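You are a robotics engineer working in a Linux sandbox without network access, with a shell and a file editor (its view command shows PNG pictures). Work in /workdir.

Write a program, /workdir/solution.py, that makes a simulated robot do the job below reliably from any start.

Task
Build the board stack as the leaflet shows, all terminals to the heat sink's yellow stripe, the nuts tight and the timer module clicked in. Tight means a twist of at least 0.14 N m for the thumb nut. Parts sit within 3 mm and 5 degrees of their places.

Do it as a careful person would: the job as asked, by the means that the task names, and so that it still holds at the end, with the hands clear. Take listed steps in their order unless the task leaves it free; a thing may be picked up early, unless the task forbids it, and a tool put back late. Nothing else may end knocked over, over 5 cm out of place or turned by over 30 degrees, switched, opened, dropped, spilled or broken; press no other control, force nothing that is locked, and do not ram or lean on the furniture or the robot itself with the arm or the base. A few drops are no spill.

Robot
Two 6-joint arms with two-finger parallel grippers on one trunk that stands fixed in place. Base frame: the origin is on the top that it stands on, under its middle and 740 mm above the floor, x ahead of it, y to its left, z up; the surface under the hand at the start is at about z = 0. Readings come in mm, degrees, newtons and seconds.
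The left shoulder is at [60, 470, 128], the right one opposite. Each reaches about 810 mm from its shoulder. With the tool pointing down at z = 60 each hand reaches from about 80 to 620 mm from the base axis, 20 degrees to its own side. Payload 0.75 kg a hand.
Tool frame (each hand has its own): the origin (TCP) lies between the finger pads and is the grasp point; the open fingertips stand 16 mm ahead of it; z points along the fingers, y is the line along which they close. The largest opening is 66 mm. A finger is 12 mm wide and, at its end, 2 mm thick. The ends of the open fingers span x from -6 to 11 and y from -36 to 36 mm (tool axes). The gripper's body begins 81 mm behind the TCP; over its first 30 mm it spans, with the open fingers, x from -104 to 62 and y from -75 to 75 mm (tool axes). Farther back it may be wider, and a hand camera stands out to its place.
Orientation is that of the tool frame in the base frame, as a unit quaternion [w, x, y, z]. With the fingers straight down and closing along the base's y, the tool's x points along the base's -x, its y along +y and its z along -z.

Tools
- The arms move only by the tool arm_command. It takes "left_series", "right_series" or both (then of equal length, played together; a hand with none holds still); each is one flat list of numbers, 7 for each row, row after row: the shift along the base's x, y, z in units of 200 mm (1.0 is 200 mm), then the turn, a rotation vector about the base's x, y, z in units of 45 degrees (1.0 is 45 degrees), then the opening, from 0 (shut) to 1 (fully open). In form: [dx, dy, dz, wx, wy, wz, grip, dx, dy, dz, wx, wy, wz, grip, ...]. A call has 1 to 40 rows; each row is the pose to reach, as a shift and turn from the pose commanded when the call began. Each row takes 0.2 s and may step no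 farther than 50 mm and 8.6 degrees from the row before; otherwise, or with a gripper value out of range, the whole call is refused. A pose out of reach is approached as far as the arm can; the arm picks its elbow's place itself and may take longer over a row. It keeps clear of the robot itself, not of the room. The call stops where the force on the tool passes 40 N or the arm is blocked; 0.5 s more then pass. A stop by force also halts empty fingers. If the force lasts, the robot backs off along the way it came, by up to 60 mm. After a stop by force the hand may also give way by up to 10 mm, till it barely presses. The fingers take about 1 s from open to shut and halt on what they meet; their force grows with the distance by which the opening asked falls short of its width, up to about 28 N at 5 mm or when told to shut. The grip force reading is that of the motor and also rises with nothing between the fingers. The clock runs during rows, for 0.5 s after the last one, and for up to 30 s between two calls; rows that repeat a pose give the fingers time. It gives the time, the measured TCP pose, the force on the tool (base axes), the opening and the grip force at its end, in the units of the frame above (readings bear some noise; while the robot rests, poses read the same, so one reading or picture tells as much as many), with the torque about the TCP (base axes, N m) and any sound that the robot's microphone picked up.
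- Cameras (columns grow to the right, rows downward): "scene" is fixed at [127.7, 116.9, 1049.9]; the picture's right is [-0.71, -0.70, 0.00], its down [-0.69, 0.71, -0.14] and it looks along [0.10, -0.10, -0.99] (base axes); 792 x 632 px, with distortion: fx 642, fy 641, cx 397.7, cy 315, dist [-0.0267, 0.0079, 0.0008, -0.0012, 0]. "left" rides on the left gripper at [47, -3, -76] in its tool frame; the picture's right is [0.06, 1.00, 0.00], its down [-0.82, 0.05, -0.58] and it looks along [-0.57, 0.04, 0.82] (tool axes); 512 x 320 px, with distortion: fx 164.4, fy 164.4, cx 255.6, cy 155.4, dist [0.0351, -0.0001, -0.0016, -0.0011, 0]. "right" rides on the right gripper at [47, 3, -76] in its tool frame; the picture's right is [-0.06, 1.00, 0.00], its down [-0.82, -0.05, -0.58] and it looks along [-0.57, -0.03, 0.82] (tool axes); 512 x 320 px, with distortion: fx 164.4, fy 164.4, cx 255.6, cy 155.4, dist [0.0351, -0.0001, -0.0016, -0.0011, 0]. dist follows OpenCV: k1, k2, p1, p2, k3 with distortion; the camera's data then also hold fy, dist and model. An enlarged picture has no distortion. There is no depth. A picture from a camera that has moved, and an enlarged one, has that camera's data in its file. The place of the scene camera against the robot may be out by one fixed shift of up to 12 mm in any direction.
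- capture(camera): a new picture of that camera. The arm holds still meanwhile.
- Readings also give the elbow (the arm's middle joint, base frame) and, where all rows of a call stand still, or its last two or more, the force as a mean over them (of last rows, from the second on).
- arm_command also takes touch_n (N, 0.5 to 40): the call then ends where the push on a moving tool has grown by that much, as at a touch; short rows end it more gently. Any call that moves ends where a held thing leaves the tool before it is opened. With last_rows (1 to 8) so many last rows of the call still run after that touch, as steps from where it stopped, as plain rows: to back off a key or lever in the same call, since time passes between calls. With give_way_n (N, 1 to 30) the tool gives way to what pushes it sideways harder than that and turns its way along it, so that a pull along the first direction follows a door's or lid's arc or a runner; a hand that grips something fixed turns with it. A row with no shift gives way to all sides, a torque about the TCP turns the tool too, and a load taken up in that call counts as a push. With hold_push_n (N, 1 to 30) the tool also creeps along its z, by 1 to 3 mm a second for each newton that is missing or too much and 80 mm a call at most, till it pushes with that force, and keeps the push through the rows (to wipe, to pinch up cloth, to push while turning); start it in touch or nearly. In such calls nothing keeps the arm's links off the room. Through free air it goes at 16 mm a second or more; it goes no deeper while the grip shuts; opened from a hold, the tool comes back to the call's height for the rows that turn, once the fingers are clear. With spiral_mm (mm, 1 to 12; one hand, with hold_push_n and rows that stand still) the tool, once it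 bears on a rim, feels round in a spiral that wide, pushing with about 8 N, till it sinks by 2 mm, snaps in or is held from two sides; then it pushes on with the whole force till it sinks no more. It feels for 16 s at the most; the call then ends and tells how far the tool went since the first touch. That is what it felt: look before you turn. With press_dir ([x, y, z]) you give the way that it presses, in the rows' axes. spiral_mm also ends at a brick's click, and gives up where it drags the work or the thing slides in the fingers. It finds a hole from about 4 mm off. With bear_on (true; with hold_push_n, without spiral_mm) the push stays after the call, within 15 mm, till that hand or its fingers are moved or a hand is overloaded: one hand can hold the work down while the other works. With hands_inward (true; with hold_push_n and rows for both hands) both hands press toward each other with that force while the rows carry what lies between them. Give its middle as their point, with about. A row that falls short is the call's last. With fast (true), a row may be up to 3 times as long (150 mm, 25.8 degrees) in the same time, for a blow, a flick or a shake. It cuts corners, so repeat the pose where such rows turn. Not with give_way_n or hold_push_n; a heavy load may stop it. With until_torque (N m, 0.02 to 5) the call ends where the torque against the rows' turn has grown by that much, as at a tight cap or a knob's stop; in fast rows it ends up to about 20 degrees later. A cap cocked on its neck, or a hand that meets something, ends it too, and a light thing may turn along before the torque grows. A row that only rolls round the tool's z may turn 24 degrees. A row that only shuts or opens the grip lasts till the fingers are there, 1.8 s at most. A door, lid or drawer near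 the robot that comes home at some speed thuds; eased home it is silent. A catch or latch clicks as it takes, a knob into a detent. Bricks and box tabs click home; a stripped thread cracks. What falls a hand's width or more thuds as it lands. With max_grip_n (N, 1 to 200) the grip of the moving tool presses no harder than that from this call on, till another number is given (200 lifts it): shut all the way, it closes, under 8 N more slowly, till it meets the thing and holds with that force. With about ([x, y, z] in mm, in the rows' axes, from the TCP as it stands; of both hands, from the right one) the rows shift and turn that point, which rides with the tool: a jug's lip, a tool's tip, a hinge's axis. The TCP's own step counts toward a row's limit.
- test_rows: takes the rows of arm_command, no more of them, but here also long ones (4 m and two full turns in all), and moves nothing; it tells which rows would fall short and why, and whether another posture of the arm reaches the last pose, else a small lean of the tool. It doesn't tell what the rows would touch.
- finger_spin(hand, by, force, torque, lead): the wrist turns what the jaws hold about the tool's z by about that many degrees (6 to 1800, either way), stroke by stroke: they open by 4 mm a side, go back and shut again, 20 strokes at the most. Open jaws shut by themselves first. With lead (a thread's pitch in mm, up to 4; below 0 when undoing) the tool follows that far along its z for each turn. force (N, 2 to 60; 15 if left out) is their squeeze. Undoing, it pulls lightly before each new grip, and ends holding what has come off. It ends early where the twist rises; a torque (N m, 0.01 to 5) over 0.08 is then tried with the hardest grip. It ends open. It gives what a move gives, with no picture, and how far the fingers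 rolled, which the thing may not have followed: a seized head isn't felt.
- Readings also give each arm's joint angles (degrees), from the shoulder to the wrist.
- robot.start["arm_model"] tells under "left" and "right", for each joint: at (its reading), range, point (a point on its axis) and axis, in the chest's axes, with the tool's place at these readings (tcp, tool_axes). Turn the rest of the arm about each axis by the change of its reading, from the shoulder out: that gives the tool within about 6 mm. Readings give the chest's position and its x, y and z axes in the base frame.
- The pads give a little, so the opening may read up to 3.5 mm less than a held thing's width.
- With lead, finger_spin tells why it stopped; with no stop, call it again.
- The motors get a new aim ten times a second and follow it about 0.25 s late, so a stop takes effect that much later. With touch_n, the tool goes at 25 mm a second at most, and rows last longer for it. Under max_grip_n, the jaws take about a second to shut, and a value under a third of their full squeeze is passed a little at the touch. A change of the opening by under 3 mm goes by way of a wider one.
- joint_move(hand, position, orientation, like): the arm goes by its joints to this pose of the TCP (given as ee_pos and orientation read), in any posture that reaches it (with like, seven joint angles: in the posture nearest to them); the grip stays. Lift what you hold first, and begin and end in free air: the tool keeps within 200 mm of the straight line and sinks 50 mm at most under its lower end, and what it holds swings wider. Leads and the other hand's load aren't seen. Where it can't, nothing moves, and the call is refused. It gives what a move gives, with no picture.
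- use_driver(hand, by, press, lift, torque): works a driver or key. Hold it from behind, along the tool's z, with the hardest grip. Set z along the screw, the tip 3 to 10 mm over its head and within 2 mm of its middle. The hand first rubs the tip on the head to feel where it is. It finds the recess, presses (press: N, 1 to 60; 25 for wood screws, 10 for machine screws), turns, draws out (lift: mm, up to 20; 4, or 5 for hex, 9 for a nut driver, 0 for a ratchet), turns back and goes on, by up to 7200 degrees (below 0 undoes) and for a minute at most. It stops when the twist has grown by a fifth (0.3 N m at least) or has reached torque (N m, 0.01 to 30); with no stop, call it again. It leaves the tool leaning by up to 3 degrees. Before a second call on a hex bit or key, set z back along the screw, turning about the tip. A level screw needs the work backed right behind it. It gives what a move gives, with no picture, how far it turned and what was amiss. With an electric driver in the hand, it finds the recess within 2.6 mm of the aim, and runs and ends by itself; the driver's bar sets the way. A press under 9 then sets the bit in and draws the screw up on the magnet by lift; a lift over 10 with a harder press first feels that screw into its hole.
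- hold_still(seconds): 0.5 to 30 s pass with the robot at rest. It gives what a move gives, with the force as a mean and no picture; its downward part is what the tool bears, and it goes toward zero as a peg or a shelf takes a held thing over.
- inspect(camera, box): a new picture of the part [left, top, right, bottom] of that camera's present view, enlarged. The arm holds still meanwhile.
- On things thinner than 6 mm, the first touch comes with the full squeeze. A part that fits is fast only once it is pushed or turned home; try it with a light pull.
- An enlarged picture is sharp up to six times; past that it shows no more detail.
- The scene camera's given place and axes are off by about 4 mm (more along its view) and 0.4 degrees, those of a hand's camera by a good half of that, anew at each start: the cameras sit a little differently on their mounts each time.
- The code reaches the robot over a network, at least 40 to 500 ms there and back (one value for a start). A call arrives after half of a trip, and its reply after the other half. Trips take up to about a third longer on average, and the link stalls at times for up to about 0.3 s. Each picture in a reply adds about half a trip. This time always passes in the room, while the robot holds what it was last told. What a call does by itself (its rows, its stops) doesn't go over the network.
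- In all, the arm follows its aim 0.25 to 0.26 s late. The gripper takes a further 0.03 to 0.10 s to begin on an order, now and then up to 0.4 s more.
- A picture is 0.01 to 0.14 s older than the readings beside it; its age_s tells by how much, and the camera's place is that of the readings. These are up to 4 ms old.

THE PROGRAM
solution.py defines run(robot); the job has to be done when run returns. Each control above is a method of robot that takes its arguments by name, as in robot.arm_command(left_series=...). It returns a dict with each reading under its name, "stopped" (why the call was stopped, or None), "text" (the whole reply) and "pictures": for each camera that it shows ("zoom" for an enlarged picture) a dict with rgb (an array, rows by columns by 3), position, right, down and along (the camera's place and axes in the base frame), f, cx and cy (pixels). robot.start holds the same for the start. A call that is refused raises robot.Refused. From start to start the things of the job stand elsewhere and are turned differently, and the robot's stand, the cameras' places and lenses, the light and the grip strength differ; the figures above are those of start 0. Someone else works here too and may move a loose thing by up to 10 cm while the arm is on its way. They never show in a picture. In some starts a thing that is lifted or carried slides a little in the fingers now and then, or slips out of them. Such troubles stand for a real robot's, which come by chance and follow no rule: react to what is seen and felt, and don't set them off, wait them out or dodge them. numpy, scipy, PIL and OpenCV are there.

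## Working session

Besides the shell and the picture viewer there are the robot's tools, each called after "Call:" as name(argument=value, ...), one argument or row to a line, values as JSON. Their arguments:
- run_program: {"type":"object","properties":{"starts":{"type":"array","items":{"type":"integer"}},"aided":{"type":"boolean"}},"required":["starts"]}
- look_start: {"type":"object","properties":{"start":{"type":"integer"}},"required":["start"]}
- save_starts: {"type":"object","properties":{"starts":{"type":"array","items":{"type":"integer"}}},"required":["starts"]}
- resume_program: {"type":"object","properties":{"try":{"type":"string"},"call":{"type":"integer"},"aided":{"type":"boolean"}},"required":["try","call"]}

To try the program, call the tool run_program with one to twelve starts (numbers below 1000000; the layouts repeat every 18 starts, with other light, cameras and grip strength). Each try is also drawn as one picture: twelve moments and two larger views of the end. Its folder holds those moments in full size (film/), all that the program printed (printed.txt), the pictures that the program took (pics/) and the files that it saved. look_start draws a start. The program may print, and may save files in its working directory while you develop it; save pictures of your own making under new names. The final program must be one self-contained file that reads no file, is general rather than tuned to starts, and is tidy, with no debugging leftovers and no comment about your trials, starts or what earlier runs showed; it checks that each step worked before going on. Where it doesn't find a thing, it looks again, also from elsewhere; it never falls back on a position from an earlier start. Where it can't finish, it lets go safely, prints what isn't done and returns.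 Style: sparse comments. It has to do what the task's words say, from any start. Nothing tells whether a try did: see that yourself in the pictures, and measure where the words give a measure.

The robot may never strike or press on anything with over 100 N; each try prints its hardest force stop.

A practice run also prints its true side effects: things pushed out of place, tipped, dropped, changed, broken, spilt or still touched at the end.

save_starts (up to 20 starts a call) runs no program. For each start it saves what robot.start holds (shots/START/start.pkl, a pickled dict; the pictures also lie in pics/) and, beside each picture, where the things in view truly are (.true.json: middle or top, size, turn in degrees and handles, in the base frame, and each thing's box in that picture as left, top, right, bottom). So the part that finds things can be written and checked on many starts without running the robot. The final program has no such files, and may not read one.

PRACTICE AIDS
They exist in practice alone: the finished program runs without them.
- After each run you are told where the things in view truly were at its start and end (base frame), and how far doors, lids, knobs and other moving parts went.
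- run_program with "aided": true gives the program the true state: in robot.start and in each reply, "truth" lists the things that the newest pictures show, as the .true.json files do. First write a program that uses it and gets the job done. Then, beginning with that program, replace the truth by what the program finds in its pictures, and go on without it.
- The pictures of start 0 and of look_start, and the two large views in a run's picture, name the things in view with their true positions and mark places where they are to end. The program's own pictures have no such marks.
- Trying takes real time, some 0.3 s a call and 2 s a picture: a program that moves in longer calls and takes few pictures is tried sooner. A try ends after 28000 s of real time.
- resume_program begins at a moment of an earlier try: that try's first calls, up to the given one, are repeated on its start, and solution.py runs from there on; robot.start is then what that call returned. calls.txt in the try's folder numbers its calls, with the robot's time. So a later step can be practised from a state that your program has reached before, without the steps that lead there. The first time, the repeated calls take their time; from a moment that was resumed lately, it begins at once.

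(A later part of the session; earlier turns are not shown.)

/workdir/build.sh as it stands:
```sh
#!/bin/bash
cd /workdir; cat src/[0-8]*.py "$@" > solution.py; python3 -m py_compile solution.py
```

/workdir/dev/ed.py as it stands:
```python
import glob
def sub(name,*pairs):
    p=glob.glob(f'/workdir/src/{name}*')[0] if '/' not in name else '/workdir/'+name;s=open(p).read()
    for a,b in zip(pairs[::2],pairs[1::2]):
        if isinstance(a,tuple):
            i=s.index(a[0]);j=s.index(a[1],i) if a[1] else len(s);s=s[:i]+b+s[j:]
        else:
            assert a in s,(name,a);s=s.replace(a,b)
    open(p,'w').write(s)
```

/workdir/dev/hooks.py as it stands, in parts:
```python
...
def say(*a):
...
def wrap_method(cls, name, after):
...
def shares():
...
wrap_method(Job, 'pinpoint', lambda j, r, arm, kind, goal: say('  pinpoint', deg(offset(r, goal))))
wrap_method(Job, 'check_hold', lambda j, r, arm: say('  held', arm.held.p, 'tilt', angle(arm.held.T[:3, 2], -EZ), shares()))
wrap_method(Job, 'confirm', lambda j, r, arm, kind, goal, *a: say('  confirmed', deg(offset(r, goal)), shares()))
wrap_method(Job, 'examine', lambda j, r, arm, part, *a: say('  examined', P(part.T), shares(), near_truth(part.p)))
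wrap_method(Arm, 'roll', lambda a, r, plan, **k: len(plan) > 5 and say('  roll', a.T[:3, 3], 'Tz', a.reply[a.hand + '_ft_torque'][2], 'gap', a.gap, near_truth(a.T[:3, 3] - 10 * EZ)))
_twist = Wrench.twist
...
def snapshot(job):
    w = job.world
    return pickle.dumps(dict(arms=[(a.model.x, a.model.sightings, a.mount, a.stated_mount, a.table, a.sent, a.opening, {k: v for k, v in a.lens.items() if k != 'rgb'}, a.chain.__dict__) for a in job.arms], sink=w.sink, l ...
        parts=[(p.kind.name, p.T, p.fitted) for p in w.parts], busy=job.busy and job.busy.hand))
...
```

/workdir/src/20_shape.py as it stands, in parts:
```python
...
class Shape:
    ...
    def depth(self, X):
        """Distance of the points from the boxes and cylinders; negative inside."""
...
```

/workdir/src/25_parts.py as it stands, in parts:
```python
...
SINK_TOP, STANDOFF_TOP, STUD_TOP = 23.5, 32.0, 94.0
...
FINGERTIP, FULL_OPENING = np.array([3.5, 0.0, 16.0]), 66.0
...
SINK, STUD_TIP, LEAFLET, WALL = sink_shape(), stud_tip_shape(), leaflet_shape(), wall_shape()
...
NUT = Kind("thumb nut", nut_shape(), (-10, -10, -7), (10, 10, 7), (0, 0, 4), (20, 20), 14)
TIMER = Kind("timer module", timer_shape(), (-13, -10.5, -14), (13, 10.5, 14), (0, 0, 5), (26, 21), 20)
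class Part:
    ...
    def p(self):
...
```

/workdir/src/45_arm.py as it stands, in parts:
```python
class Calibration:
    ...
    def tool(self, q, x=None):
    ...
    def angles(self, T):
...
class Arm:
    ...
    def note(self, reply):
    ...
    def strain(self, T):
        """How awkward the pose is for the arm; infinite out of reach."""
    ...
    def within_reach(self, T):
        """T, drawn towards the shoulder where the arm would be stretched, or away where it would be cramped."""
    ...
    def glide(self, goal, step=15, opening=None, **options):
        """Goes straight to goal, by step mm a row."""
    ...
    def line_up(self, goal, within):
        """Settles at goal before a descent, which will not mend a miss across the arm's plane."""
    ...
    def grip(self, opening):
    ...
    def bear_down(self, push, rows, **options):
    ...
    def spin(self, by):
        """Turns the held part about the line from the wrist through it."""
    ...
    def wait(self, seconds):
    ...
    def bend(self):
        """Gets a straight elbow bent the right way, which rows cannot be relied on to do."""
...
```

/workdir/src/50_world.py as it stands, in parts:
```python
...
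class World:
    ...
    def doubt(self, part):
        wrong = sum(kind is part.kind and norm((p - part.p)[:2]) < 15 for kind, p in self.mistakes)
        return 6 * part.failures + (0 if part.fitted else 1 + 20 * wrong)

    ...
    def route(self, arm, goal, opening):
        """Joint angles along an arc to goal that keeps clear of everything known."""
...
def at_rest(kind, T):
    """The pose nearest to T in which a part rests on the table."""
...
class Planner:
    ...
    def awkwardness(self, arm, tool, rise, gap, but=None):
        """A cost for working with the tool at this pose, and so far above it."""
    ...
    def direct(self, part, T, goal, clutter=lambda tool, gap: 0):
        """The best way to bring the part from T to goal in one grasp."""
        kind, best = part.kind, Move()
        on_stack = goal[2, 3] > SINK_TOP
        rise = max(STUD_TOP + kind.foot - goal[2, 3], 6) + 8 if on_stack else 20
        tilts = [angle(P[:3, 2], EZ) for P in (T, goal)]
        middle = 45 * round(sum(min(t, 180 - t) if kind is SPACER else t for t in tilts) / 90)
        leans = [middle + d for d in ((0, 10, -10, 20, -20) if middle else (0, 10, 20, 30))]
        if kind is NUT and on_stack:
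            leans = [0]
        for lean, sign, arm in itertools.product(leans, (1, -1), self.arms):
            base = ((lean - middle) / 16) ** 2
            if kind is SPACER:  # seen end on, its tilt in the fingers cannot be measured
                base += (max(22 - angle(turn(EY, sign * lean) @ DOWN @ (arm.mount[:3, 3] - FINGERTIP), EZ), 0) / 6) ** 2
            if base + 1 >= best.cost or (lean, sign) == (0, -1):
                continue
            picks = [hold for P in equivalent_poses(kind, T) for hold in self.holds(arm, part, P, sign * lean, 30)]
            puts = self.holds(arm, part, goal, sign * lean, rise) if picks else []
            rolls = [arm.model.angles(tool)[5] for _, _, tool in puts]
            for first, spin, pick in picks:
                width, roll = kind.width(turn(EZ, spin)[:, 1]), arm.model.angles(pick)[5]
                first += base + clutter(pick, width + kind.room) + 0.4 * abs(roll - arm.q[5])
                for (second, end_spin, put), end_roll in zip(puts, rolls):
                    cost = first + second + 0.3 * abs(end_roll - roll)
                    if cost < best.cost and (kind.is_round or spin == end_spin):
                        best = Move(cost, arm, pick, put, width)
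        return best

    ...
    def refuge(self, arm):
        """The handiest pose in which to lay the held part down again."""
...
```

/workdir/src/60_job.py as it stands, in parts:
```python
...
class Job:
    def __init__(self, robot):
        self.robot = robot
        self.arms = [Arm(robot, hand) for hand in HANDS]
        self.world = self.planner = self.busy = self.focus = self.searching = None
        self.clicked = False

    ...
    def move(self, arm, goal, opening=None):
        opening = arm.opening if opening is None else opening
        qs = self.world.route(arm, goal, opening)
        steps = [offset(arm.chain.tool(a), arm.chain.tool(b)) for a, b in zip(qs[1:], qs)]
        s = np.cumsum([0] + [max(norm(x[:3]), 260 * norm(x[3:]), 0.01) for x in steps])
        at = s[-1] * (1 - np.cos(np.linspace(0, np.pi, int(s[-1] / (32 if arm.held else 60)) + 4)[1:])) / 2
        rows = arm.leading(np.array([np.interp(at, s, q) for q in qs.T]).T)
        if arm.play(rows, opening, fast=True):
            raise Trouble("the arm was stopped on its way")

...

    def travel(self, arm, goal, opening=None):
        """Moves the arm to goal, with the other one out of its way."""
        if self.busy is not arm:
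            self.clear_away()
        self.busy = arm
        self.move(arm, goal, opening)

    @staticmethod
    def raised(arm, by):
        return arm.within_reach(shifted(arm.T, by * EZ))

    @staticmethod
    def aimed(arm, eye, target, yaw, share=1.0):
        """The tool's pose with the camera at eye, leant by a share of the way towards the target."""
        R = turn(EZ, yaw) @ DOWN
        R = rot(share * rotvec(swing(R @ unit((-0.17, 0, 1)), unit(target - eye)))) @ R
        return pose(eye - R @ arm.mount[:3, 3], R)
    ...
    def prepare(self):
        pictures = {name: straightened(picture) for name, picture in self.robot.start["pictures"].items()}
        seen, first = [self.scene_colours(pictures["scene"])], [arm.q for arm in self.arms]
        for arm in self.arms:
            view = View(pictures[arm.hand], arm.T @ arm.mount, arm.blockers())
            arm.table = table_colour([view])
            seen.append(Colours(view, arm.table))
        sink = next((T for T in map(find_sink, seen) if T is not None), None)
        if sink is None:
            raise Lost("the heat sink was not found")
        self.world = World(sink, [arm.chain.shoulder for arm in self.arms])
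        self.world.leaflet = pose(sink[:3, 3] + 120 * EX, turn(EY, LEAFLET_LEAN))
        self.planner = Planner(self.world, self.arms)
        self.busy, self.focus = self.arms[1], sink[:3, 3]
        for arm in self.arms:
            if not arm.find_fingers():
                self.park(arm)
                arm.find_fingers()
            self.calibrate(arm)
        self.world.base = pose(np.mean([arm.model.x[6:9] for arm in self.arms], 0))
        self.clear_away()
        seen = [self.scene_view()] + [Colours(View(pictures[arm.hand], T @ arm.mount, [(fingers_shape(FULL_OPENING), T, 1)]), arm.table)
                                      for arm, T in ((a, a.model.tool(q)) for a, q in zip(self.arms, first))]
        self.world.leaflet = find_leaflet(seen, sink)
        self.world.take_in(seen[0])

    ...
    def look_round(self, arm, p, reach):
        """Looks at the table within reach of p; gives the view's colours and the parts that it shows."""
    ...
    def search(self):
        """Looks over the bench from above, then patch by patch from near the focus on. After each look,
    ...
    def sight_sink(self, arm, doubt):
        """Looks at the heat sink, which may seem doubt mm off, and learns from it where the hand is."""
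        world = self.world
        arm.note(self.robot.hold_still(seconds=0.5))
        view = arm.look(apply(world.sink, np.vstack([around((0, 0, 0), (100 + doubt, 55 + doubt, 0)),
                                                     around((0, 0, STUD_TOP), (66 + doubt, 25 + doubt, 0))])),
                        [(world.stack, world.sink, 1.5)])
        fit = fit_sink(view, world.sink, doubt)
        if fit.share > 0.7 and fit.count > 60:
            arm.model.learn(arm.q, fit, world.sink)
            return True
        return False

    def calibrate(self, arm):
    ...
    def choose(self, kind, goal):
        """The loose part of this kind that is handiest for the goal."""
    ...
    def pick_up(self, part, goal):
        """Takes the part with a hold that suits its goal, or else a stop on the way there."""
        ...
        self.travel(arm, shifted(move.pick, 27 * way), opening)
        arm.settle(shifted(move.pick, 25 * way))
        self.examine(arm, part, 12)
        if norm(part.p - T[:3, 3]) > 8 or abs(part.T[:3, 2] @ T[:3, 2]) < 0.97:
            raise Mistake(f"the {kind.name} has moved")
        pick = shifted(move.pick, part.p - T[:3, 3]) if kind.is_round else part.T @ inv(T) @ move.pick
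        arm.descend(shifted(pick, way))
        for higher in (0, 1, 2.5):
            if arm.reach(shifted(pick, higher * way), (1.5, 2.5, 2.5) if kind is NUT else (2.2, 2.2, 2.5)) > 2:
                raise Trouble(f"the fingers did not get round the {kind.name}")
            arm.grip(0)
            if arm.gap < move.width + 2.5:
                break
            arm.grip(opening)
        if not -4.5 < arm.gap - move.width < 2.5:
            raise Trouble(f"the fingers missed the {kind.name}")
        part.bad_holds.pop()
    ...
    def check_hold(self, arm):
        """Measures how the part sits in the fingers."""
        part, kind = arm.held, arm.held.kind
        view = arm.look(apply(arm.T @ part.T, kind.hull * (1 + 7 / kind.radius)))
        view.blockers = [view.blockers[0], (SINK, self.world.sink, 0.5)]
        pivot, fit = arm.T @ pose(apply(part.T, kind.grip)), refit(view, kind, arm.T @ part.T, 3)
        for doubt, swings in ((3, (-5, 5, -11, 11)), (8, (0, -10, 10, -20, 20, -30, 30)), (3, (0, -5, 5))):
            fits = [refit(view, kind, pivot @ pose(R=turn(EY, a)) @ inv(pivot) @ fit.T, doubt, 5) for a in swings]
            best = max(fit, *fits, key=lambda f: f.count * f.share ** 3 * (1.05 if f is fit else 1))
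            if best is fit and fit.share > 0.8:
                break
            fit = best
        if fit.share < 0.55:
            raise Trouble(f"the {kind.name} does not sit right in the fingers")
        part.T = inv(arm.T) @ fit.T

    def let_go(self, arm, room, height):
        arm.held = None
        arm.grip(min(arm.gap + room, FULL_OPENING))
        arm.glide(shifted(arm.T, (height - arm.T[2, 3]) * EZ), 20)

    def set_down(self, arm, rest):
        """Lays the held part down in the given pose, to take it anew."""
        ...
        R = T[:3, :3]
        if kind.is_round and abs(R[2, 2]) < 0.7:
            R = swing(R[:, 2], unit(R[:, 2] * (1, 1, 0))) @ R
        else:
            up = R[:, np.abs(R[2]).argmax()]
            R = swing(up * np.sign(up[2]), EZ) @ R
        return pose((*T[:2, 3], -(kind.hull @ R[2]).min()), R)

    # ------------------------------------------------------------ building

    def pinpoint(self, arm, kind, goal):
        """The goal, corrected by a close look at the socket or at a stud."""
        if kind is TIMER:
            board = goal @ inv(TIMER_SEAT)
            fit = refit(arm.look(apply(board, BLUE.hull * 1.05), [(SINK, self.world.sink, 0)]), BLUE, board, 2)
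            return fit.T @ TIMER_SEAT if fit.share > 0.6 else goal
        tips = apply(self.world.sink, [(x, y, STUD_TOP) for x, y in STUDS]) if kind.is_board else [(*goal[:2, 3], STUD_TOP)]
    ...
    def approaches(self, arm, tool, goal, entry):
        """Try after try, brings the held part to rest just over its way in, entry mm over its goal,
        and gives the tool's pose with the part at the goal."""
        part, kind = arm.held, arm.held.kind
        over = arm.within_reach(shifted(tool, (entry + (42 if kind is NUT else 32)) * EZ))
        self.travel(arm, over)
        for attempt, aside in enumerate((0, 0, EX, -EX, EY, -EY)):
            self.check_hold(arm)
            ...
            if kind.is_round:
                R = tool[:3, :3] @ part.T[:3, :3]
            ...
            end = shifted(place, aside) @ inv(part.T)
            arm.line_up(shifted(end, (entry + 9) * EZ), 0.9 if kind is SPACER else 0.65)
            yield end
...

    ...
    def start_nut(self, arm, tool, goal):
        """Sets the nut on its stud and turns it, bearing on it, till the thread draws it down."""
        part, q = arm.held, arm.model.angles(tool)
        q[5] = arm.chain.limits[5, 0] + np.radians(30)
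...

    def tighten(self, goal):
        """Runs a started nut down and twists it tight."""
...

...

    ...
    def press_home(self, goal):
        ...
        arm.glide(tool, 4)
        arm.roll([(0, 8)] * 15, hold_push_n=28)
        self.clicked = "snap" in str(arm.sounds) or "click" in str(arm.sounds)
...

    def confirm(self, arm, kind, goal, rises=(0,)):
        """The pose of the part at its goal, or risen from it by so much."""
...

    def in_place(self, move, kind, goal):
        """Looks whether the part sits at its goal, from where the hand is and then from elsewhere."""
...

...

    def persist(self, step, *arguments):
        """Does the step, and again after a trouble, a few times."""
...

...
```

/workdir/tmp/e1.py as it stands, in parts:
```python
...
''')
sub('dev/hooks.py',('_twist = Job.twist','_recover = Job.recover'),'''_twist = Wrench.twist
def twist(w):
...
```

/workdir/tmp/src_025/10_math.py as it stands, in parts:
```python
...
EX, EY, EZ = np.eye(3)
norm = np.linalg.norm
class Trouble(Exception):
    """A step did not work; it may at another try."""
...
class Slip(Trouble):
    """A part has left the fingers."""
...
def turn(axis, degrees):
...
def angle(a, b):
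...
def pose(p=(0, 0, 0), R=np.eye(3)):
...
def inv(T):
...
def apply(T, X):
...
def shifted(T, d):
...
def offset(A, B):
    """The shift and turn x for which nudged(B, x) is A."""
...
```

```bash
cd /workdir; sed -i 's/\.failures/.tries/g' src/*.py; python3 - <<'E'
import sys; sys.path.insert(0,'dev')
from ed import sub
sub('60', ("    @staticmethod\n    def on_table", "    # ------------------------------------------------------------ building"), "",
"self.focus = self.searching = None", "self.focus = self.searching = self.last_try = None",
"""        qs = self.world.route(arm, goal, opening)
""", """        if arm.q[2] < np.radians(14):
            arm.bend()
        qs = self.world.route(arm, goal, opening)
""",
"int(s[-1] / (32 if arm.held else 60)) + 4)", "min(int(s[-1] / (32 if arm.held else 60)) + 4, 36))",
"""            self.calibrate(arm)
""", """            self.persist(self.calibrate, arm)
""",
"arm.note(self.robot.hold_still(seconds=0.5))", "arm.wait(0.5)",
"(1.5, 2.5, 2.5) if kind is NUT else (2.2, 2.2, 2.5)", "(2.2, 2.2, 2.5)",
"(1.05 if f is fit else 1)", "(1.12 if f is fit else 1)",
"""            arm.line_up(shifted(end, (entry + 9) * EZ)""", """            planned, needed = (self.planner.awkwardness(arm, T, entry + 8, arm.gap + 12) for T in (tool, end))
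            if needed > planned + 10 or kind is NUT and (abs(part.p[0] - 3) > 3.2 or angle(part.T[:3, 2], -EZ) > 6):
                raise Trouble(f"the {kind.name} sits askew in the fingers")
            arm.line_up(shifted(end, (entry + 9) * EZ)""",
("        part, q = arm.held, arm.model.angles(tool)", "    def tighten(self"),
'''        def depth():
            self.check_hold(arm)
            x, y, z = offset(arm.T @ arm.held.T, goal)[:3]
            if z > entry + 4:
                raise Trouble("something is on the stud")
            return entry - z if np.hypot(x, y) < 4.5 else 0

        q, entry = arm.model.angles(tool), STUD_TOP + NUT.foot - goal[2, 3]
        q[5] = arm.chain.limits[5, 0] + np.radians(25)
        for attempt, end in enumerate(self.approaches(arm, arm.model.tool(q), goal, entry)):
            arm.glide(shifted(end, (entry - 3.5) * EZ), 4)
            if depth() > 0.4 or attempt > 1:
                arm.spin(310)
                if depth() > 0.75:
                    return
                arm.spin(-320)

''',
"arm.roll([(0, 8)] * 15, hold_push_n=28)", "arm.bear_down(28, 15)",
"""        arm.grip(min(arm.gap + room, FULL_OPENING))
""", """        if arm.gap > 2:  # fingers shut on nothing would sweep things aside as they open
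            arm.grip(min(arm.gap + room, FULL_OPENING))
""",
("    def in_place(self, move", "    def persist(self"),
'''    def in_place(self, kind, goal):
        """Looks whether the last try left the part at its goal, from where the hand is and from elsewhere."""
        arm, put, self.last_try = self.last_try.arm, self.last_try.put, None
        poses = [arm.within_reach(pose((*put[:2, 3], STUD_TOP + height), turn(EZ, roll) @ put[:3, :3]))
                 for height, roll in ((50, 0), (80, 70), (80, -70))]
        for T in [None] * int(norm((arm.T - poses[0])[:3, 3]) < 35) + [T for T in poses if arm.strain(T) < np.inf]:
            with contextlib.suppress(Trouble):
                if T is not None:
                    self.travel(arm, T, FULL_OPENING)
                self.confirm(arm, kind, goal, {NUT: (6,), TIMER: (0, 3)}.get(kind, (0,)))
                return True
        return False

    def fetch(self, kind, goal):
        """Gets a loose part of this kind to the goal."""
        if self.last_try and self.in_place(kind, goal):
            return
        part = self.choose(kind, goal)
        part.tries += 1
        for _ in range(4):
            move = self.pick_up(part, goal)
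            if not move.stopover:
                break
            self.set_down(move.arm, at_rest(kind, move.put @ part.T))
        else:
            raise Trouble(f"the {kind.name} cannot be brought to its place")
        self.last_try = move
        {NUT: self.start_nut, TIMER: self.plug_in}.get(kind, self.stack_up)(move.arm, move.put, goal)
        self.let_go(move.arm, 12, max(STUD_TOP, move.arm.T[2, 3]) + 34)
        if not self.in_place(kind, goal):
            raise Slip(f"the {kind.name} is not in its place")

    def recover(self, trouble):
        """Frees the hand and lifts it; after a slip, looks where the part has gone."""
        arm = self.busy
        if arm is None or isinstance(trouble, Mistake):
            return
        arm.wait(1)
        over_stack = SINK.depth(apply(inv(self.world.sink), [arm.T[:3, 3] * (1, 1, 0)]))[0] <= 0
        height = max(arm.T[2, 3] + 10, STUD_TOP + 45 if over_stack else 70)
        if arm.held:
            arm.glide(shifted(arm.T, (height - arm.T[2, 3]) * EZ))
            self.set_down(arm, self.planner.refuge(arm))
        elif arm.T[2, 3] < 170:
            self.let_go(arm, 12, height)
        if isinstance(trouble, Slip):
            self.focus, self.searching = arm.T[:3, 3] * (1, 1, 0), self.search()
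            self.move(arm, self.raised(arm, 200 - arm.T[2, 3]), FULL_OPENING)
            self.look_round(arm, self.focus, 170)

''')
sub('50', "            rolls = [arm.model.angles(tool)[5] for _, _, tool in puts]", "            rolls = [arm.chain.limits[5, 0] if kind is NUT and on_stack else arm.model.angles(tool)[5] for _, _, tool in puts]")
sub('dev/hooks.py', "wrap_method(Arm, 'roll', lambda a, r, plan, **k: len(plan) > 5 and say(", "wrap_method(Arm, 'bend', lambda a, r: say('BEND', np.degrees(a.q)))\nwrap_method(Arm, 'spin', lambda a, r, plan, **k: say(",
"say('  held', arm.held.p, 'tilt', angle(arm.held.T[:3, 2], -EZ), shares())", "say('  held', arm.held.p, 'tilt', angle(arm.held.T[:3, 2], -EZ), 'z', float((arm.T @ arm.held.T)[2, 3]), shares()[:40])",
"leaflet=w.leaflet, bare", "leaflet=w.leaflet, base=w.base, bare")
E
./build.sh; python3 dev/lint.py; cat dev/mkresume.py
```

```text
unused globals ['run']
unused attrs []
unknown attrs ['FIRM', 'LIGHT', 'LOOSE', 'REACH']
long lines 18
import sys,pickle,base64
run,step=sys.argv[1],int(sys.argv[2])
LOG,V,st=pickle.load(open(f'/workdir/runs/{run}/log.pkl','rb'))
call,snap=st['snaps'][step]
print('resume at call',call+st.get('base',0))
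open('/workdir/tmp/snap.py','w').write(f'''
import base64
SNAP, STEP = pickle.loads(base64.b64decode({base64.b64encode(snap)!r})), {step}
def restore(robot):
    job = Job.__new__(Job)
    job.robot, job.arms = robot, []
    for hand, (x, sightings, mount, stated, table, sent, opening, lens, chain) in zip(HANDS, SNAP['arms']):
        a = Arm.__new__(Arm)
        a.robot, a.hand, a.chain = robot, hand, Chain.__new__(Chain)
        a.chain.__dict__.update(chain)
        a.model = Calibration(a.chain)
        a.model.x, a.model.sightings = x, sightings
        a.model.stand, a.model.tip = a.model.ends(x)
        a.mount, a.stated_mount, a.table, a.sent, a.opening, a.held, a.slack = mount, stated, table, sent, opening, None, 0.75 * a.FRICTION
        a.lens = dict(lens, rgb=np.zeros((320, 512, 3), np.uint8))
        a.sounds = []; a.unsure = 0.2; a.note(robot.start)
        if {run < '012'}: a.sent = a.command(a.chain.angles(a.sent) + np.radians([0, -0.5, 0.5, 0, 0, 0]))
        job.arms.append(a)
    w = job.world = World(SNAP['sink'], [a.chain.shoulder for a in job.arms])
    w.leaflet, w.bare = SNAP['leaflet'], np.unpackbits(SNAP['bare'])[:len(TABLE)].astype(bool)
    for name, T, fitted in SNAP['parts']:
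        p = Part(KINDS[name], T); p.fitted = fitted; w.parts.append(p)
    for kind, at in list(steps())[:STEP]:
        w.stack.include(kind.shape, at)
    job.planner = Planner(w, job.arms)
    job.busy = SNAP['busy'] and job.arms[HANDS.index(SNAP['busy'])]
    job.clicked = False; job.focus = w.sink[:3, 3]
    return job
''')
```

```bash
cd /workdir; ls; ls src dev runs | head -100; wc -l src/*.py
```

```text
__pycache__
build.sh
dev
mont.py
pics
runs
shots
solution.py
src
start0
tmp
dev:
base.py
digest.py
ed.py
exp1.py
exp2.py
exp3.py
exp4.py
fake.py
hooks.py
l.sh
lint.py
mkfingers.py
mkresume.py
mkset.py
moved.py
nuts.py
plot.py
rows.py
show.py
tools.py
world.py

runs:
003_start2
004_start2
005_start2
005_start20
006_start2
007_start0
007_start1
007_start14
007_start3
007_start5
007_start8
008_start1
009_start1
010_start1
011_start0
011_start1
011_start7
012_start1
013_start1
014_start1
015_start1
016_start1
017_start1
018_start0
018_start10
018_start11
018_start13
018_start14
018_start2
018_start3
018_start4
018_start5
018_start6
018_start8
018_start9
019_start0
019_start2
019_start3
019_start4
019_start5
019_start6
019_start8
019_start9
020_start6
021_start6
022_start0
022_start2
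022_start3
022_start4
022_start5
022_start6
022_start8
022_start9
023_start1
023_start10
023_start11
023_start12
023_start14
023_start15
023_start16
023_start3
023_start6
023_start7
023_start8
023_start9
024_start3
025_start18
025_start19
025_start21
025_start22
025_start24
025_start25
025_start26
025_start29
025_start31
025_start32
  104 src/10_math.py
   98 src/20_shape.py
  213 src/25_parts.py
  139 src/30_view.py
  269 src/35_spot.py
   42 src/40_kin.py
  299 src/45_arm.py
  250 src/50_world.py
  510 src/60_job.py
 1924 total
```

```bash
cd /workdir; cat src/60_job.py
```

```text
# ---------------------------------------------------------------- the job

class Job:
    def __init__(self, robot):
        self.robot = robot
        self.arms = [Arm(robot, hand) for hand in HANDS]
        self.world = self.planner = self.busy = self.focus = self.searching = self.last_try = None
        self.clicked = False

    # ------------------------------------------------------------ getting about

    def move(self, arm, goal, opening=None):
        opening = arm.opening if opening is None else opening
        if arm.q[2] < np.radians(14):
            arm.bend()
        qs = self.world.route(arm, goal, opening)
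        steps = [offset(arm.chain.tool(a), arm.chain.tool(b)) for a, b in zip(qs[1:], qs)]
        s = np.cumsum([0] + [max(norm(x[:3]), 260 * norm(x[3:]), 0.01) for x in steps])
        at = s[-1] * (1 - np.cos(np.linspace(0, np.pi, min(int(s[-1] / (32 if arm.held else 60)) + 4, 36))[1:])) / 2
        rows = arm.leading(np.array([np.interp(at, s, q) for q in qs.T]).T)
        if arm.play(rows, opening, fast=True):
            raise Trouble("the arm was stopped on its way")

    def park(self, arm):
        R = turn(EZ, -12 * SIDE[arm.hand])
        self.move(arm, pose(arm.chain.shoulder * (1, 1, 0) + R @ (250, 0, 210), R @ DOWN))

    def clear_away(self):
        if self.busy:
            self.park(self.busy)
        self.busy = None

    def travel(self, arm, goal, opening=None):
        """Moves the arm to goal, with the other one out of its way."""
        if self.busy is not arm:
            self.clear_away()
        self.busy = arm
        self.move(arm, goal, opening)

    @staticmethod
    def raised(arm, by):
        return arm.within_reach(shifted(arm.T, by * EZ))

    @staticmethod
    def aimed(arm, eye, target, yaw, share=1.0):
        """The tool's pose with the camera at eye, leant by a share of the way towards the target."""
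        R = turn(EZ, yaw) @ DOWN
        R = rot(share * rotvec(swing(R @ unit((-0.17, 0, 1)), unit(target - eye)))) @ R
        return pose(eye - R @ arm.mount[:3, 3], R)

    # ------------------------------------------------------------ looking

    def scene_colours(self, picture):
        view = View(picture, camera_pose(picture))
        return Colours(view, table_colour([view]))

    def prepare(self):
        pictures = {name: straightened(picture) for name, picture in self.robot.start["pictures"].items()}
        seen, first = [self.scene_colours(pictures["scene"])], [arm.q for arm in self.arms]
        for arm in self.arms:
            view = View(pictures[arm.hand], arm.T @ arm.mount, arm.blockers())
            arm.table = table_colour([view])
            seen.append(Colours(view, arm.table))
        sink = next((T for T in map(find_sink, seen) if T is not None), None)
        if sink is None:
            raise Lost("the heat sink was not found")
        self.world = World(sink, [arm.chain.shoulder for arm in self.arms])
        self.world.leaflet = pose(sink[:3, 3] + 120 * EX, turn(EY, LEAFLET_LEAN))
        self.planner = Planner(self.world, self.arms)
        self.busy, self.focus = self.arms[1], sink[:3, 3]
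        for arm in self.arms:
            if not arm.find_fingers():
                self.park(arm)
                arm.find_fingers()
            self.persist(self.calibrate, arm)
        self.world.base = pose(np.mean([arm.model.x[6:9] for arm in self.arms], 0))
        self.clear_away()
        seen = [self.scene_view()] + [Colours(View(pictures[arm.hand], T @ arm.mount, [(fingers_shape(FULL_OPENING), T, 1)]), arm.table)
                                      for arm, T in ((a, a.model.tool(q)) for a, q in zip(self.arms, first))]
        self.world.leaflet = find_leaflet(seen, sink)
        self.world.take_in(seen[0])

    def scene_view(self):
        """The scene camera's view, lined up with the heat sink."""
        colours, world = self.scene_colours(straightened(self.robot.capture(camera="scene")["pictures"]["scene"])), self.world
        view = colours.view
        fit = Fit([view], SINK, world.sink, (8, 8, 8, 0.3, 0.3, 0.3), 4, view.slide(SINK, world.sink, 16))
        if fit.share > 0.5:
            view.T = shifted(view.T, world.sink[:3, 3] - fit.T[:3, 3])
        return colours

    def look_round(self, arm, p, reach):
        """Looks at the table within reach of p; gives the view's colours and the parts that it shows."""
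        fixed = [(shape, T, 0.5) for shape, T, _ in self.world.fixed()[:2]]
        ring = [p + turn(EZ, a) @ (reach, 0, 0) for a in range(0, 360, 30)]
        colours = Colours(arm.look(ring, fixed), arm.table)
        return colours, self.world.take_in(colours)

    def vantage(self, p):
        """The arm and its tool's pose for a look down on the table at p."""
        best = 25, None, None
        slants = (0, -0.45, 0.45)
        for x, y, yaw, arm in itertools.product(slants, slants, range(0, 360, 60), self.arms):
            T = self.aimed(arm, p + 380 * unit((x, y, 1)), p, yaw)
            cost = arm.strain(T) + 6 * (x * x + y * y) + (arm is not self.busy) + 0.3 * abs(arm.model.angles(T)[5] - arm.q[5])
            if cost < best[0]:
                best = min(best, (cost + self.world.crowding(T, FULL_OPENING), arm, T), key=lambda option: option[0])
        if best[1] is None:
            raise Trouble("the place is out of sight")
        return best[1:]

    def search(self):
        """Looks over the bench from above, then patch by patch from near the focus on. After each look,
        gives the doubt that a part may have by now to be worth a try."""
        world, last = self.world, self.focus
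        for shift, doubt in ((0, 15), (PATCH / 2, 35)):
            with contextlib.suppress(Trouble):
                self.clear_away()
            world.take_in(self.scene_view())
            yield doubt
            patches = self.focus + grid_points(*[np.arange(-7, 8) * PATCH + shift] * 2)
            patches = patches[np.any([world.open_table(patches + d) for d in around((0, 0, 0), (60, 60, 0))], 0)]
            while len(patches):
                nearest = np.argmin(norm(patches - self.focus, axis=1) + 0.5 * norm(patches - last, axis=1))
                last, patches = patches[nearest], np.delete(patches, nearest, 0)
                with contextlib.suppress(Trouble):
                    arm, T = self.vantage(last)
                    self.travel(arm, T, FULL_OPENING)
                    self.look_round(arm, last, 0.73 * PATCH)
                yield doubt

    def examine(self, arm, part, reach):
        """Fits the part's pose; where it has gone, gives the part of its kind that turned up nearby."""
        world, kind, before = self.world, part.kind, part.T if part.fitted else None
        colours, shown = self.look_round(arm, part.p, kind.radius + reach)
        fit = again = None if before is None else refit(colours.view, kind, before, 3, 2 if kind.is_board else 0.4)
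        if not fit or fit.share < 0.75:
            other = fit_part(colours, kind, part.T)
            fit = other if not fit or other and other.share > fit.share + 0.08 else fit
        world.parts = [p for p in world.parts if p is not part]
        needed = 0.55 + 0.07 * kind.is_round if part in shown or fit is again else 0.68 + 0.1 * kind.is_round
        if fit and fit.share > needed:
            part.T, part.fitted = fit.T, True
            world.parts = [part] + [p for p in world.parts if p.fitted or not part.covers(p)]
            return colours
        world.mistakes.append((kind, part.p))
        if part not in shown:
            self.move(arm, self.raised(arm, part.p[2] + 150 - arm.T[2, 3]), FULL_OPENING)
            self.look_round(arm, part.p, 130)
        raise Mistake(f"the {kind.name} was not where it was expected")

    def sight_sink(self, arm, doubt):
        """Looks at the heat sink, which may seem doubt mm off, and learns from it where the hand is."""
        world = self.world
        arm.wait(0.5)
        view = arm.look(apply(world.sink, np.vstack([around((0, 0, 0), (100 + doubt, 55 + doubt, 0)),
                                                     around((0, 0, STUD_TOP), (66 + doubt, 25 + doubt, 0))])),
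                        [(world.stack, world.sink, 1.5)])
        fit = fit_sink(view, world.sink, doubt)
        if fit.share > 0.7 and fit.count > 60:
            arm.model.learn(arm.q, fit, world.sink)
            return True
        return False

    def calibrate(self, arm):
        side, centre, sightings = SIDE[arm.hand], self.world.sink[:3, 3], 0
        for eye, roll in 3 * (((-40, 90, 300), 0), ((-50, 30, 250), -100), ((-20, 60, 270), 70), ((-60, 270, 330), 0)):
            yaw = side * roll + heading(centre - arm.chain.shoulder) * (roll != 0)
            self.travel(arm, arm.within_reach(self.aimed(arm, centre + np.multiply(eye, (1, side, 1)), centre, yaw, 0.7)))
            sightings += self.sight_sink(arm, (50, 24, 14, 12)[sightings])
            if sightings == 4:
                return
        raise Trouble("the heat sink was not made out from the hand")

    # ------------------------------------------------------------ picking up

    def choose(self, kind, goal):
        """The loose part of this kind that is handiest for the goal."""
        def cost(part):
            far = [[max(norm((p - arm.chain.shoulder)[:2]) - 470, 0) / 45 for p in (part.p, goal[:3, 3])]
                   for arm in self.arms]
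            return self.world.doubt(part) + min(np.square(far).sum(1).min(), 14) + 6 * (part.T[2, 2] < 0.8)

        for doubt in itertools.chain([15], self.searching):
            if any(p.kind is kind and self.world.doubt(p) < doubt for p in self.world.parts):
                break
        parts = [p for p in self.world.parts if p.kind is kind]
        if not parts:
            raise Lost(f"no {kind.name} was found")
        return min(parts, key=cost)

    def plan(self, part, goal, colours=None):
        def clutter(tool, gap):
            cost = sum(14 * np.exp(-np.square(offset(tool, bad) / (30, 30, 30, 0.5, 0.5, 0.5)).sum()) for bad in part.bad_holds)
            if not colours:
                return cost
            tips = [(FINGERTIP[0] + x, side * (gap / 2 + y), FINGERTIP[2]) for x in (-6, 0, 6) for y in (-2, 3) for side in (-1, 1)]
            X = apply(tool, tips)
            return cost + np.nansum(colours.share(colours.dark, X) * np.clip((17 - X[:, 2]) / 8, 0, 1)) / 3

        return self.planner.best(part, goal, clutter)

    def pick_up(self, part, goal):
        """Takes the part with a hold that suits its goal, or else a stop on the way there."""
        kind, move = part.kind, self.plan(part, goal)
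        for _ in range(3):
            arm = move.arm
            self.travel(arm, arm.within_reach(shifted(move.pick, (75 if kind.is_board else 55) * unit(EZ - move.pick[:3, 2]))), FULL_OPENING)
            colours = self.examine(arm, part, 38)
            move = self.plan(part, goal, colours)
            if move.arm is arm:
                break
        if move.cost > 90:
            raise Trouble(f"the {kind.name} cannot be reached")
        opening, T = min(move.width + kind.room, FULL_OPENING), part.T
        way = T[:3, 2] if kind.is_board else EZ
        arm = move.arm
        part.bad_holds.append(move.pick)
        self.travel(arm, shifted(move.pick, 27 * way), opening)
        arm.settle(shifted(move.pick, 25 * way))
        self.examine(arm, part, 12)
        if norm(part.p - T[:3, 3]) > 8 or abs(part.T[:3, 2] @ T[:3, 2]) < 0.97:
            raise Mistake(f"the {kind.name} has moved")
        pick = shifted(move.pick, part.p - T[:3, 3]) if kind.is_round else part.T @ inv(T) @ move.pick
        arm.descend(shifted(pick, way))
        for higher in (0, 1, 2.5):
            if arm.reach(shifted(pick, higher * way), (2.2, 2.2, 2.5)) > 2:
                raise Trouble(f"the fingers did not get round the {kind.name}")
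            arm.grip(0)
            if arm.gap < move.width + 2.5:
                break
            arm.grip(opening)
        if not -4.5 < arm.gap - move.width < 2.5:
            raise Trouble(f"the fingers missed the {kind.name}")
        part.bad_holds.pop()
        self.world.parts.remove(part)
        part.home, part.T = part.T, inv(arm.T) @ part.T
        part.T[1, 3] -= apply(part.T, kind.grip)[1]
        arm.held = part
        arm.glide(self.raised(arm, 45))
        return move

    def check_hold(self, arm):
        """Measures how the part sits in the fingers."""
        part, kind = arm.held, arm.held.kind
        view = arm.look(apply(arm.T @ part.T, kind.hull * (1 + 7 / kind.radius)))
        view.blockers = [view.blockers[0], (SINK, self.world.sink, 0.5)]
        pivot, fit = arm.T @ pose(apply(part.T, kind.grip)), refit(view, kind, arm.T @ part.T, 3)
        for doubt, swings in ((3, (-5, 5, -11, 11)), (8, (0, -10, 10, -20, 20, -30, 30)), (3, (0, -5, 5))):
            fits = [refit(view, kind, pivot @ pose(R=turn(EY, a)) @ inv(pivot) @ fit.T, doubt, 5) for a in swings]
            best = max(fit, *fits, key=lambda f: f.count * f.share ** 3 * (1.12 if f is fit else 1))
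            if best is fit and fit.share > 0.8:
                break
            fit = best
        if fit.share < 0.55:
            raise Trouble(f"the {kind.name} does not sit right in the fingers")
        part.T = inv(arm.T) @ fit.T

    def let_go(self, arm, room, height):
        arm.held = None
        if arm.gap > 2:  # fingers shut on nothing would sweep things aside as they open
            arm.grip(min(arm.gap + room, FULL_OPENING))
        arm.glide(shifted(arm.T, (height - arm.T[2, 3]) * EZ), 20)

    def set_down(self, arm, rest):
        """Lays the held part down in the given pose, to take it anew."""
        part = arm.held
        self.travel(arm, arm.within_reach(shifted(rest, 30 * EZ) @ inv(part.T)))
        with contextlib.suppress(Trouble):
            self.check_hold(arm)
        arm.line_up(shifted(rest, 12 * EZ) @ inv(part.T), 2)
        arm.glide(shifted(rest, -EZ) @ inv(part.T), 4)
        part.T = arm.T @ part.T
        self.let_go(arm, 14, arm.T[2, 3] + 35)
        self.world.parts.append(part)

    # ------------------------------------------------------------ building

    def pinpoint(self, arm, kind, goal):
        """The goal, corrected by a close look at the socket or at a stud."""
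        if kind is TIMER:
            board = goal @ inv(TIMER_SEAT)
            fit = refit(arm.look(apply(board, BLUE.hull * 1.05), [(SINK, self.world.sink, 0)]), BLUE, board, 2)
            return fit.T @ TIMER_SEAT if fit.share > 0.6 else goal
        tips = apply(self.world.sink, [(x, y, STUD_TOP) for x, y in STUDS]) if kind.is_board else [(*goal[:2, 3], STUD_TOP)]
        view = arm.look(np.vstack([around(tip, 9) for tip in tips]))
        fits = [Fit([view], STUD_TIP, pose(tip), (2, 2, 0.1, 0.1, 0.1, 0.1), 0.5, view.slide(STUD_TIP, pose(tip), 3))
                for tip in tips]
        shifts = [fit.T[:3, 3] - tip for fit, tip in zip(fits, tips) if fit.share > 0.68 and fit.count > 30]
        return shifted(goal, np.median(shifts, 0)) if shifts else goal

    def approaches(self, arm, tool, goal, entry):
        """Try after try, brings the held part to rest just over its way in, entry mm over its goal,
        and gives the tool's pose with the part at the goal."""
        part, kind = arm.held, arm.held.kind
        over = arm.within_reach(shifted(tool, (entry + (42 if kind is NUT else 32)) * EZ))
        self.travel(arm, over)
        for attempt, aside in enumerate((0, 0, EX, -EX, EY, -EY)):
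            self.check_hold(arm)
            place = self.pinpoint(arm, kind, goal) if attempt or kind in (NUT, TIMER) else goal
            if kind.is_round:
                R = tool[:3, :3] @ part.T[:3, :3]
                place = pose(place[:3, 3], swing(R[:, 2] * np.sign(R[2, 2]), EZ) @ R)
            end = shifted(place, aside) @ inv(part.T)
            planned, needed = (self.planner.awkwardness(arm, T, entry + 8, arm.gap + 12) for T in (tool, end))
            if needed > planned + 10 or kind is NUT and (abs(part.p[0] - 3) > 3.2 or angle(part.T[:3, 2], -EZ) > 6):
                raise Trouble(f"the {kind.name} sits askew in the fingers")
            arm.line_up(shifted(end, (entry + 9) * EZ), 0.9 if kind is SPACER else 0.65)
            yield end
            arm.glide(over)
        raise Trouble(f"the {kind.name} would not go on")

    def stack_up(self, arm, tool, goal):
        part = arm.held
        entry = STUD_TOP + part.kind.foot - goal[2, 3]
        for end in self.approaches(arm, tool, goal, entry):
            arm.glide(shifted(end, (entry - 7) * EZ), 4)
            if arm.T[2, 3] < end[2, 3] + entry - 3.5:
                arm.glide(shifted(end, EZ), 10, touch_n=12)
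            for _ in range(2):
                if arm.T[2, 3] > end[2, 3] + 6:
                    arm.seek(6, 2.5)
            if arm.T[2, 3] < end[2, 3] + 6:
                if part.kind.is_board:
                    return
                self.check_hold(arm)
                if norm(offset(arm.T @ part.T, goal)[:3] * (1, 1, 0.2)) < 3.5:
                    return

    def start_nut(self, arm, tool, goal):
        """Sets the nut on its stud and turns it, bearing on it, till the thread draws it down."""
        def depth():
            self.check_hold(arm)
            x, y, z = offset(arm.T @ arm.held.T, goal)[:3]
            if z > entry + 4:
                raise Trouble("something is on the stud")
            return entry - z if np.hypot(x, y) < 4.5 else 0

        q, entry = arm.model.angles(tool), STUD_TOP + NUT.foot - goal[2, 3]
        q[5] = arm.chain.limits[5, 0] + np.radians(25)
        for attempt, end in enumerate(self.approaches(arm, arm.model.tool(q), goal, entry)):
            arm.glide(shifted(end, (entry - 3.5) * EZ), 4)
            if depth() > 0.4 or attempt > 1:
                arm.spin(310)
                if depth() > 0.75:
                    return
                arm.spin(-320)

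    def tighten(self, goal):
        """Runs a started nut down and twists it tight."""
        def cost(wrench):
            poses = [shifted(wrench.at(a), rise * EZ) for a in range(-50, 51, 20) for rise in (0, 27)]
            return (wrench.arm is not self.busy) + max(wrench.arm.strain(T) + self.world.crowding(T, 30) for T in poses)

        wrench = min((Wrench(arm, goal, flip) for arm in self.arms for flip in (0, 180)), key=cost)
        arm, over = wrench.arm, shifted(wrench.at(Wrench.REACH), 27 * EZ)
        self.travel(arm, over, 34)
        nut = self.confirm(arm, NUT, goal, (6, 0))
        wrench.axis[:2, 3] = nut[:2, 3]
        wrench.engage()
        wrench.run_down((nut[2, 3] - goal[2, 3]) / PITCH)
        tight = wrench.make_tight()
        self.let_go(arm, 8, over[2, 3])
        if self.confirm(arm, NUT, goal, (0, 3))[2, 3] > goal[2, 3] + 2.5 or not tight:
            raise Trouble("the thumb nut is not tight")

    def plug_in(self, arm, tool, goal):
        for end in self.approaches(arm, tool, goal, 6):
            arm.sounds.clear()
            arm.glide(shifted(end, EZ), 3)
            arm.seek(20, 3)
            self.clicked = "snap" in str(arm.sounds) or "click" in str(arm.sounds)
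            if self.clicked:
                return
            self.check_hold(arm)
            if norm(offset(arm.T @ arm.held.T, goal)[:3]) < 4.8:
                return

    def press_home(self, goal):
        """Presses on the timer with shut fingers, unless it has clicked already."""
        if self.clicked:
            return
        arm = self.busy
        tool = pose(apply(goal, TIMER.top * EZ), swing(arm.T[:3, 2], -EZ) @ arm.T[:3, :3]) @ pose(-FINGERTIP)
        self.travel(arm, shifted(tool, 25 * EZ), 8)
        arm.line_up(shifted(tool, 15 * EZ), 1.5)
        arm.sounds.clear()
        arm.glide(tool, 4)
        arm.bear_down(28, 15)
        self.clicked = "snap" in str(arm.sounds) or "click" in str(arm.sounds)
        arm.glide(shifted(tool, 25 * EZ))
        arm.grip(40)
        if self.confirm(arm, TIMER, goal)[2, 3] > goal[2, 3] + 1 and not self.clicked:
            raise Trouble("the timer module has not clicked in")

    def confirm(self, arm, kind, goal, rises=(0,)):
        """The pose of the part at its goal, or risen from it by so much."""
        world = self.world
        view = arm.look(apply(goal, kind.hull * (1 + 12 / kind.radius)), [(SINK, world.sink, 0), (world.stack, world.sink, -0.5)])
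        fit = max((refit(view, kind, shifted(goal, rise * EZ), 2) for rise in rises), key=lambda f: f.share)
        if len(rises) > 1:
            fit = Fit([view], kind.shape, fit.T, (12, 12, 12, 2, 2, 4), 0.7)
        x, y, z = fit.T[:3, 3] - goal[:3, 3]
        if fit.share < (0.6 if kind.is_round else 0.5) or np.hypot(x, y) > 4.5 or not -5 < z < max(rises) + 4:
            raise Trouble(f"the {kind.name} is not in its place")
        return fit.T

    def in_place(self, kind, goal):
        """Looks whether the last try left the part at its goal, from where the hand is and from elsewhere."""
        arm, put, self.last_try = self.last_try.arm, self.last_try.put, None
        poses = [arm.within_reach(pose((*put[:2, 3], STUD_TOP + height), turn(EZ, roll) @ put[:3, :3]))
                 for height, roll in ((50, 0), (80, 70), (80, -70))]
        for T in [None] * int(norm((arm.T - poses[0])[:3, 3]) < 35) + [T for T in poses if arm.strain(T) < np.inf]:
            with contextlib.suppress(Trouble):
                if T is not None:
                    self.travel(arm, T, FULL_OPENING)
                self.confirm(arm, kind, goal, {NUT: (6,), TIMER: (0, 3)}.get(kind, (0,)))
                return True
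        return False

    def fetch(self, kind, goal):
        """Gets a loose part of this kind to the goal."""
        if self.last_try and self.in_place(kind, goal):
            return
        part = self.choose(kind, goal)
        part.tries += 1
        for _ in range(4):
            move = self.pick_up(part, goal)
            if not move.stopover:
                break
            self.set_down(move.arm, at_rest(kind, move.put @ part.T))
        else:
            raise Trouble(f"the {kind.name} cannot be brought to its place")
        self.last_try = move
        {NUT: self.start_nut, TIMER: self.plug_in}.get(kind, self.stack_up)(move.arm, move.put, goal)
        self.let_go(move.arm, 12, max(STUD_TOP, move.arm.T[2, 3]) + 34)
        if not self.in_place(kind, goal):
            raise Slip(f"the {kind.name} is not in its place")

    def recover(self, trouble):
        """Frees the hand and lifts it; after a slip, looks where the part has gone."""
        arm = self.busy
        if arm is None or isinstance(trouble, Mistake):
            return
        arm.wait(1)
        over_stack = SINK.depth(apply(inv(self.world.sink), [arm.T[:3, 3] * (1, 1, 0)]))[0] <= 0
        height = max(arm.T[2, 3] + 10, STUD_TOP + 45 if over_stack else 70)
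        if arm.held:
            arm.glide(shifted(arm.T, (height - arm.T[2, 3]) * EZ))
            self.set_down(arm, self.planner.refuge(arm))
        elif arm.T[2, 3] < 170:
            self.let_go(arm, 12, height)
        if isinstance(trouble, Slip):
            self.focus, self.searching = arm.T[:3, 3] * (1, 1, 0), self.search()
            self.move(arm, self.raised(arm, 200 - arm.T[2, 3]), FULL_OPENING)
            self.look_round(arm, self.focus, 170)

    def persist(self, step, *arguments):
        """Does the step, and again after a trouble, a few times."""
        troubles, last = 0, None
        while True:
            try:
                if last:
                    self.recover(last)
                return step(*arguments)
            except Trouble as trouble:
                troubles, last = troubles + (0.25 if isinstance(trouble, Mistake) else 1), trouble
                if troubles > 5:
                    raise

    def install(self, kind, at):
        goal, self.searching = self.world.sink @ pose(at), self.search()
        self.persist(self.fetch, kind, goal)
        self.world.stack.include(kind.shape, at)
        if kind in (NUT, TIMER):
            self.persist(self.tighten if kind is NUT else self.press_home, goal)
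        else:
            self.sight_sink(self.busy, 4)

    def withdraw(self, finished):
        """Lays down what is held and takes the hands away."""
        for _ in range(3):
            with contextlib.suppress(Trouble, self.robot.Refused):
                if not finished:
                    self.recover(None)
                return self.clear_away()


def steps():
    """The leaflet's steps: each part's kind and its place on the heat sink."""
    z = STANDOFF_TOP
    for board, small in ((TAN, SPACER), (GREEN, SPACER), (BLUE, NUT)):
        z += PCB
        yield board, (0, 0, z)
        for x, y in STUDS:
            yield small, (x, y, z + small.foot)
        z += SPACER_LENGTH * (small is SPACER)
    yield TIMER, (0, SOCKET_Y, z + TIMER_SEAT[2, 3])


def run(robot):
    job, todo = Job(robot), list(steps())
    try:
        job.prepare()
        while todo:
            job.install(*todo[0])
            del todo[0]
    except (Trouble, Lost, robot.Refused) as reason:
        print(f"Stopped, as {reason}. Not done: {', '.join(kind.name for kind, _ in todo)}.")
    job.withdraw(not todo)
```

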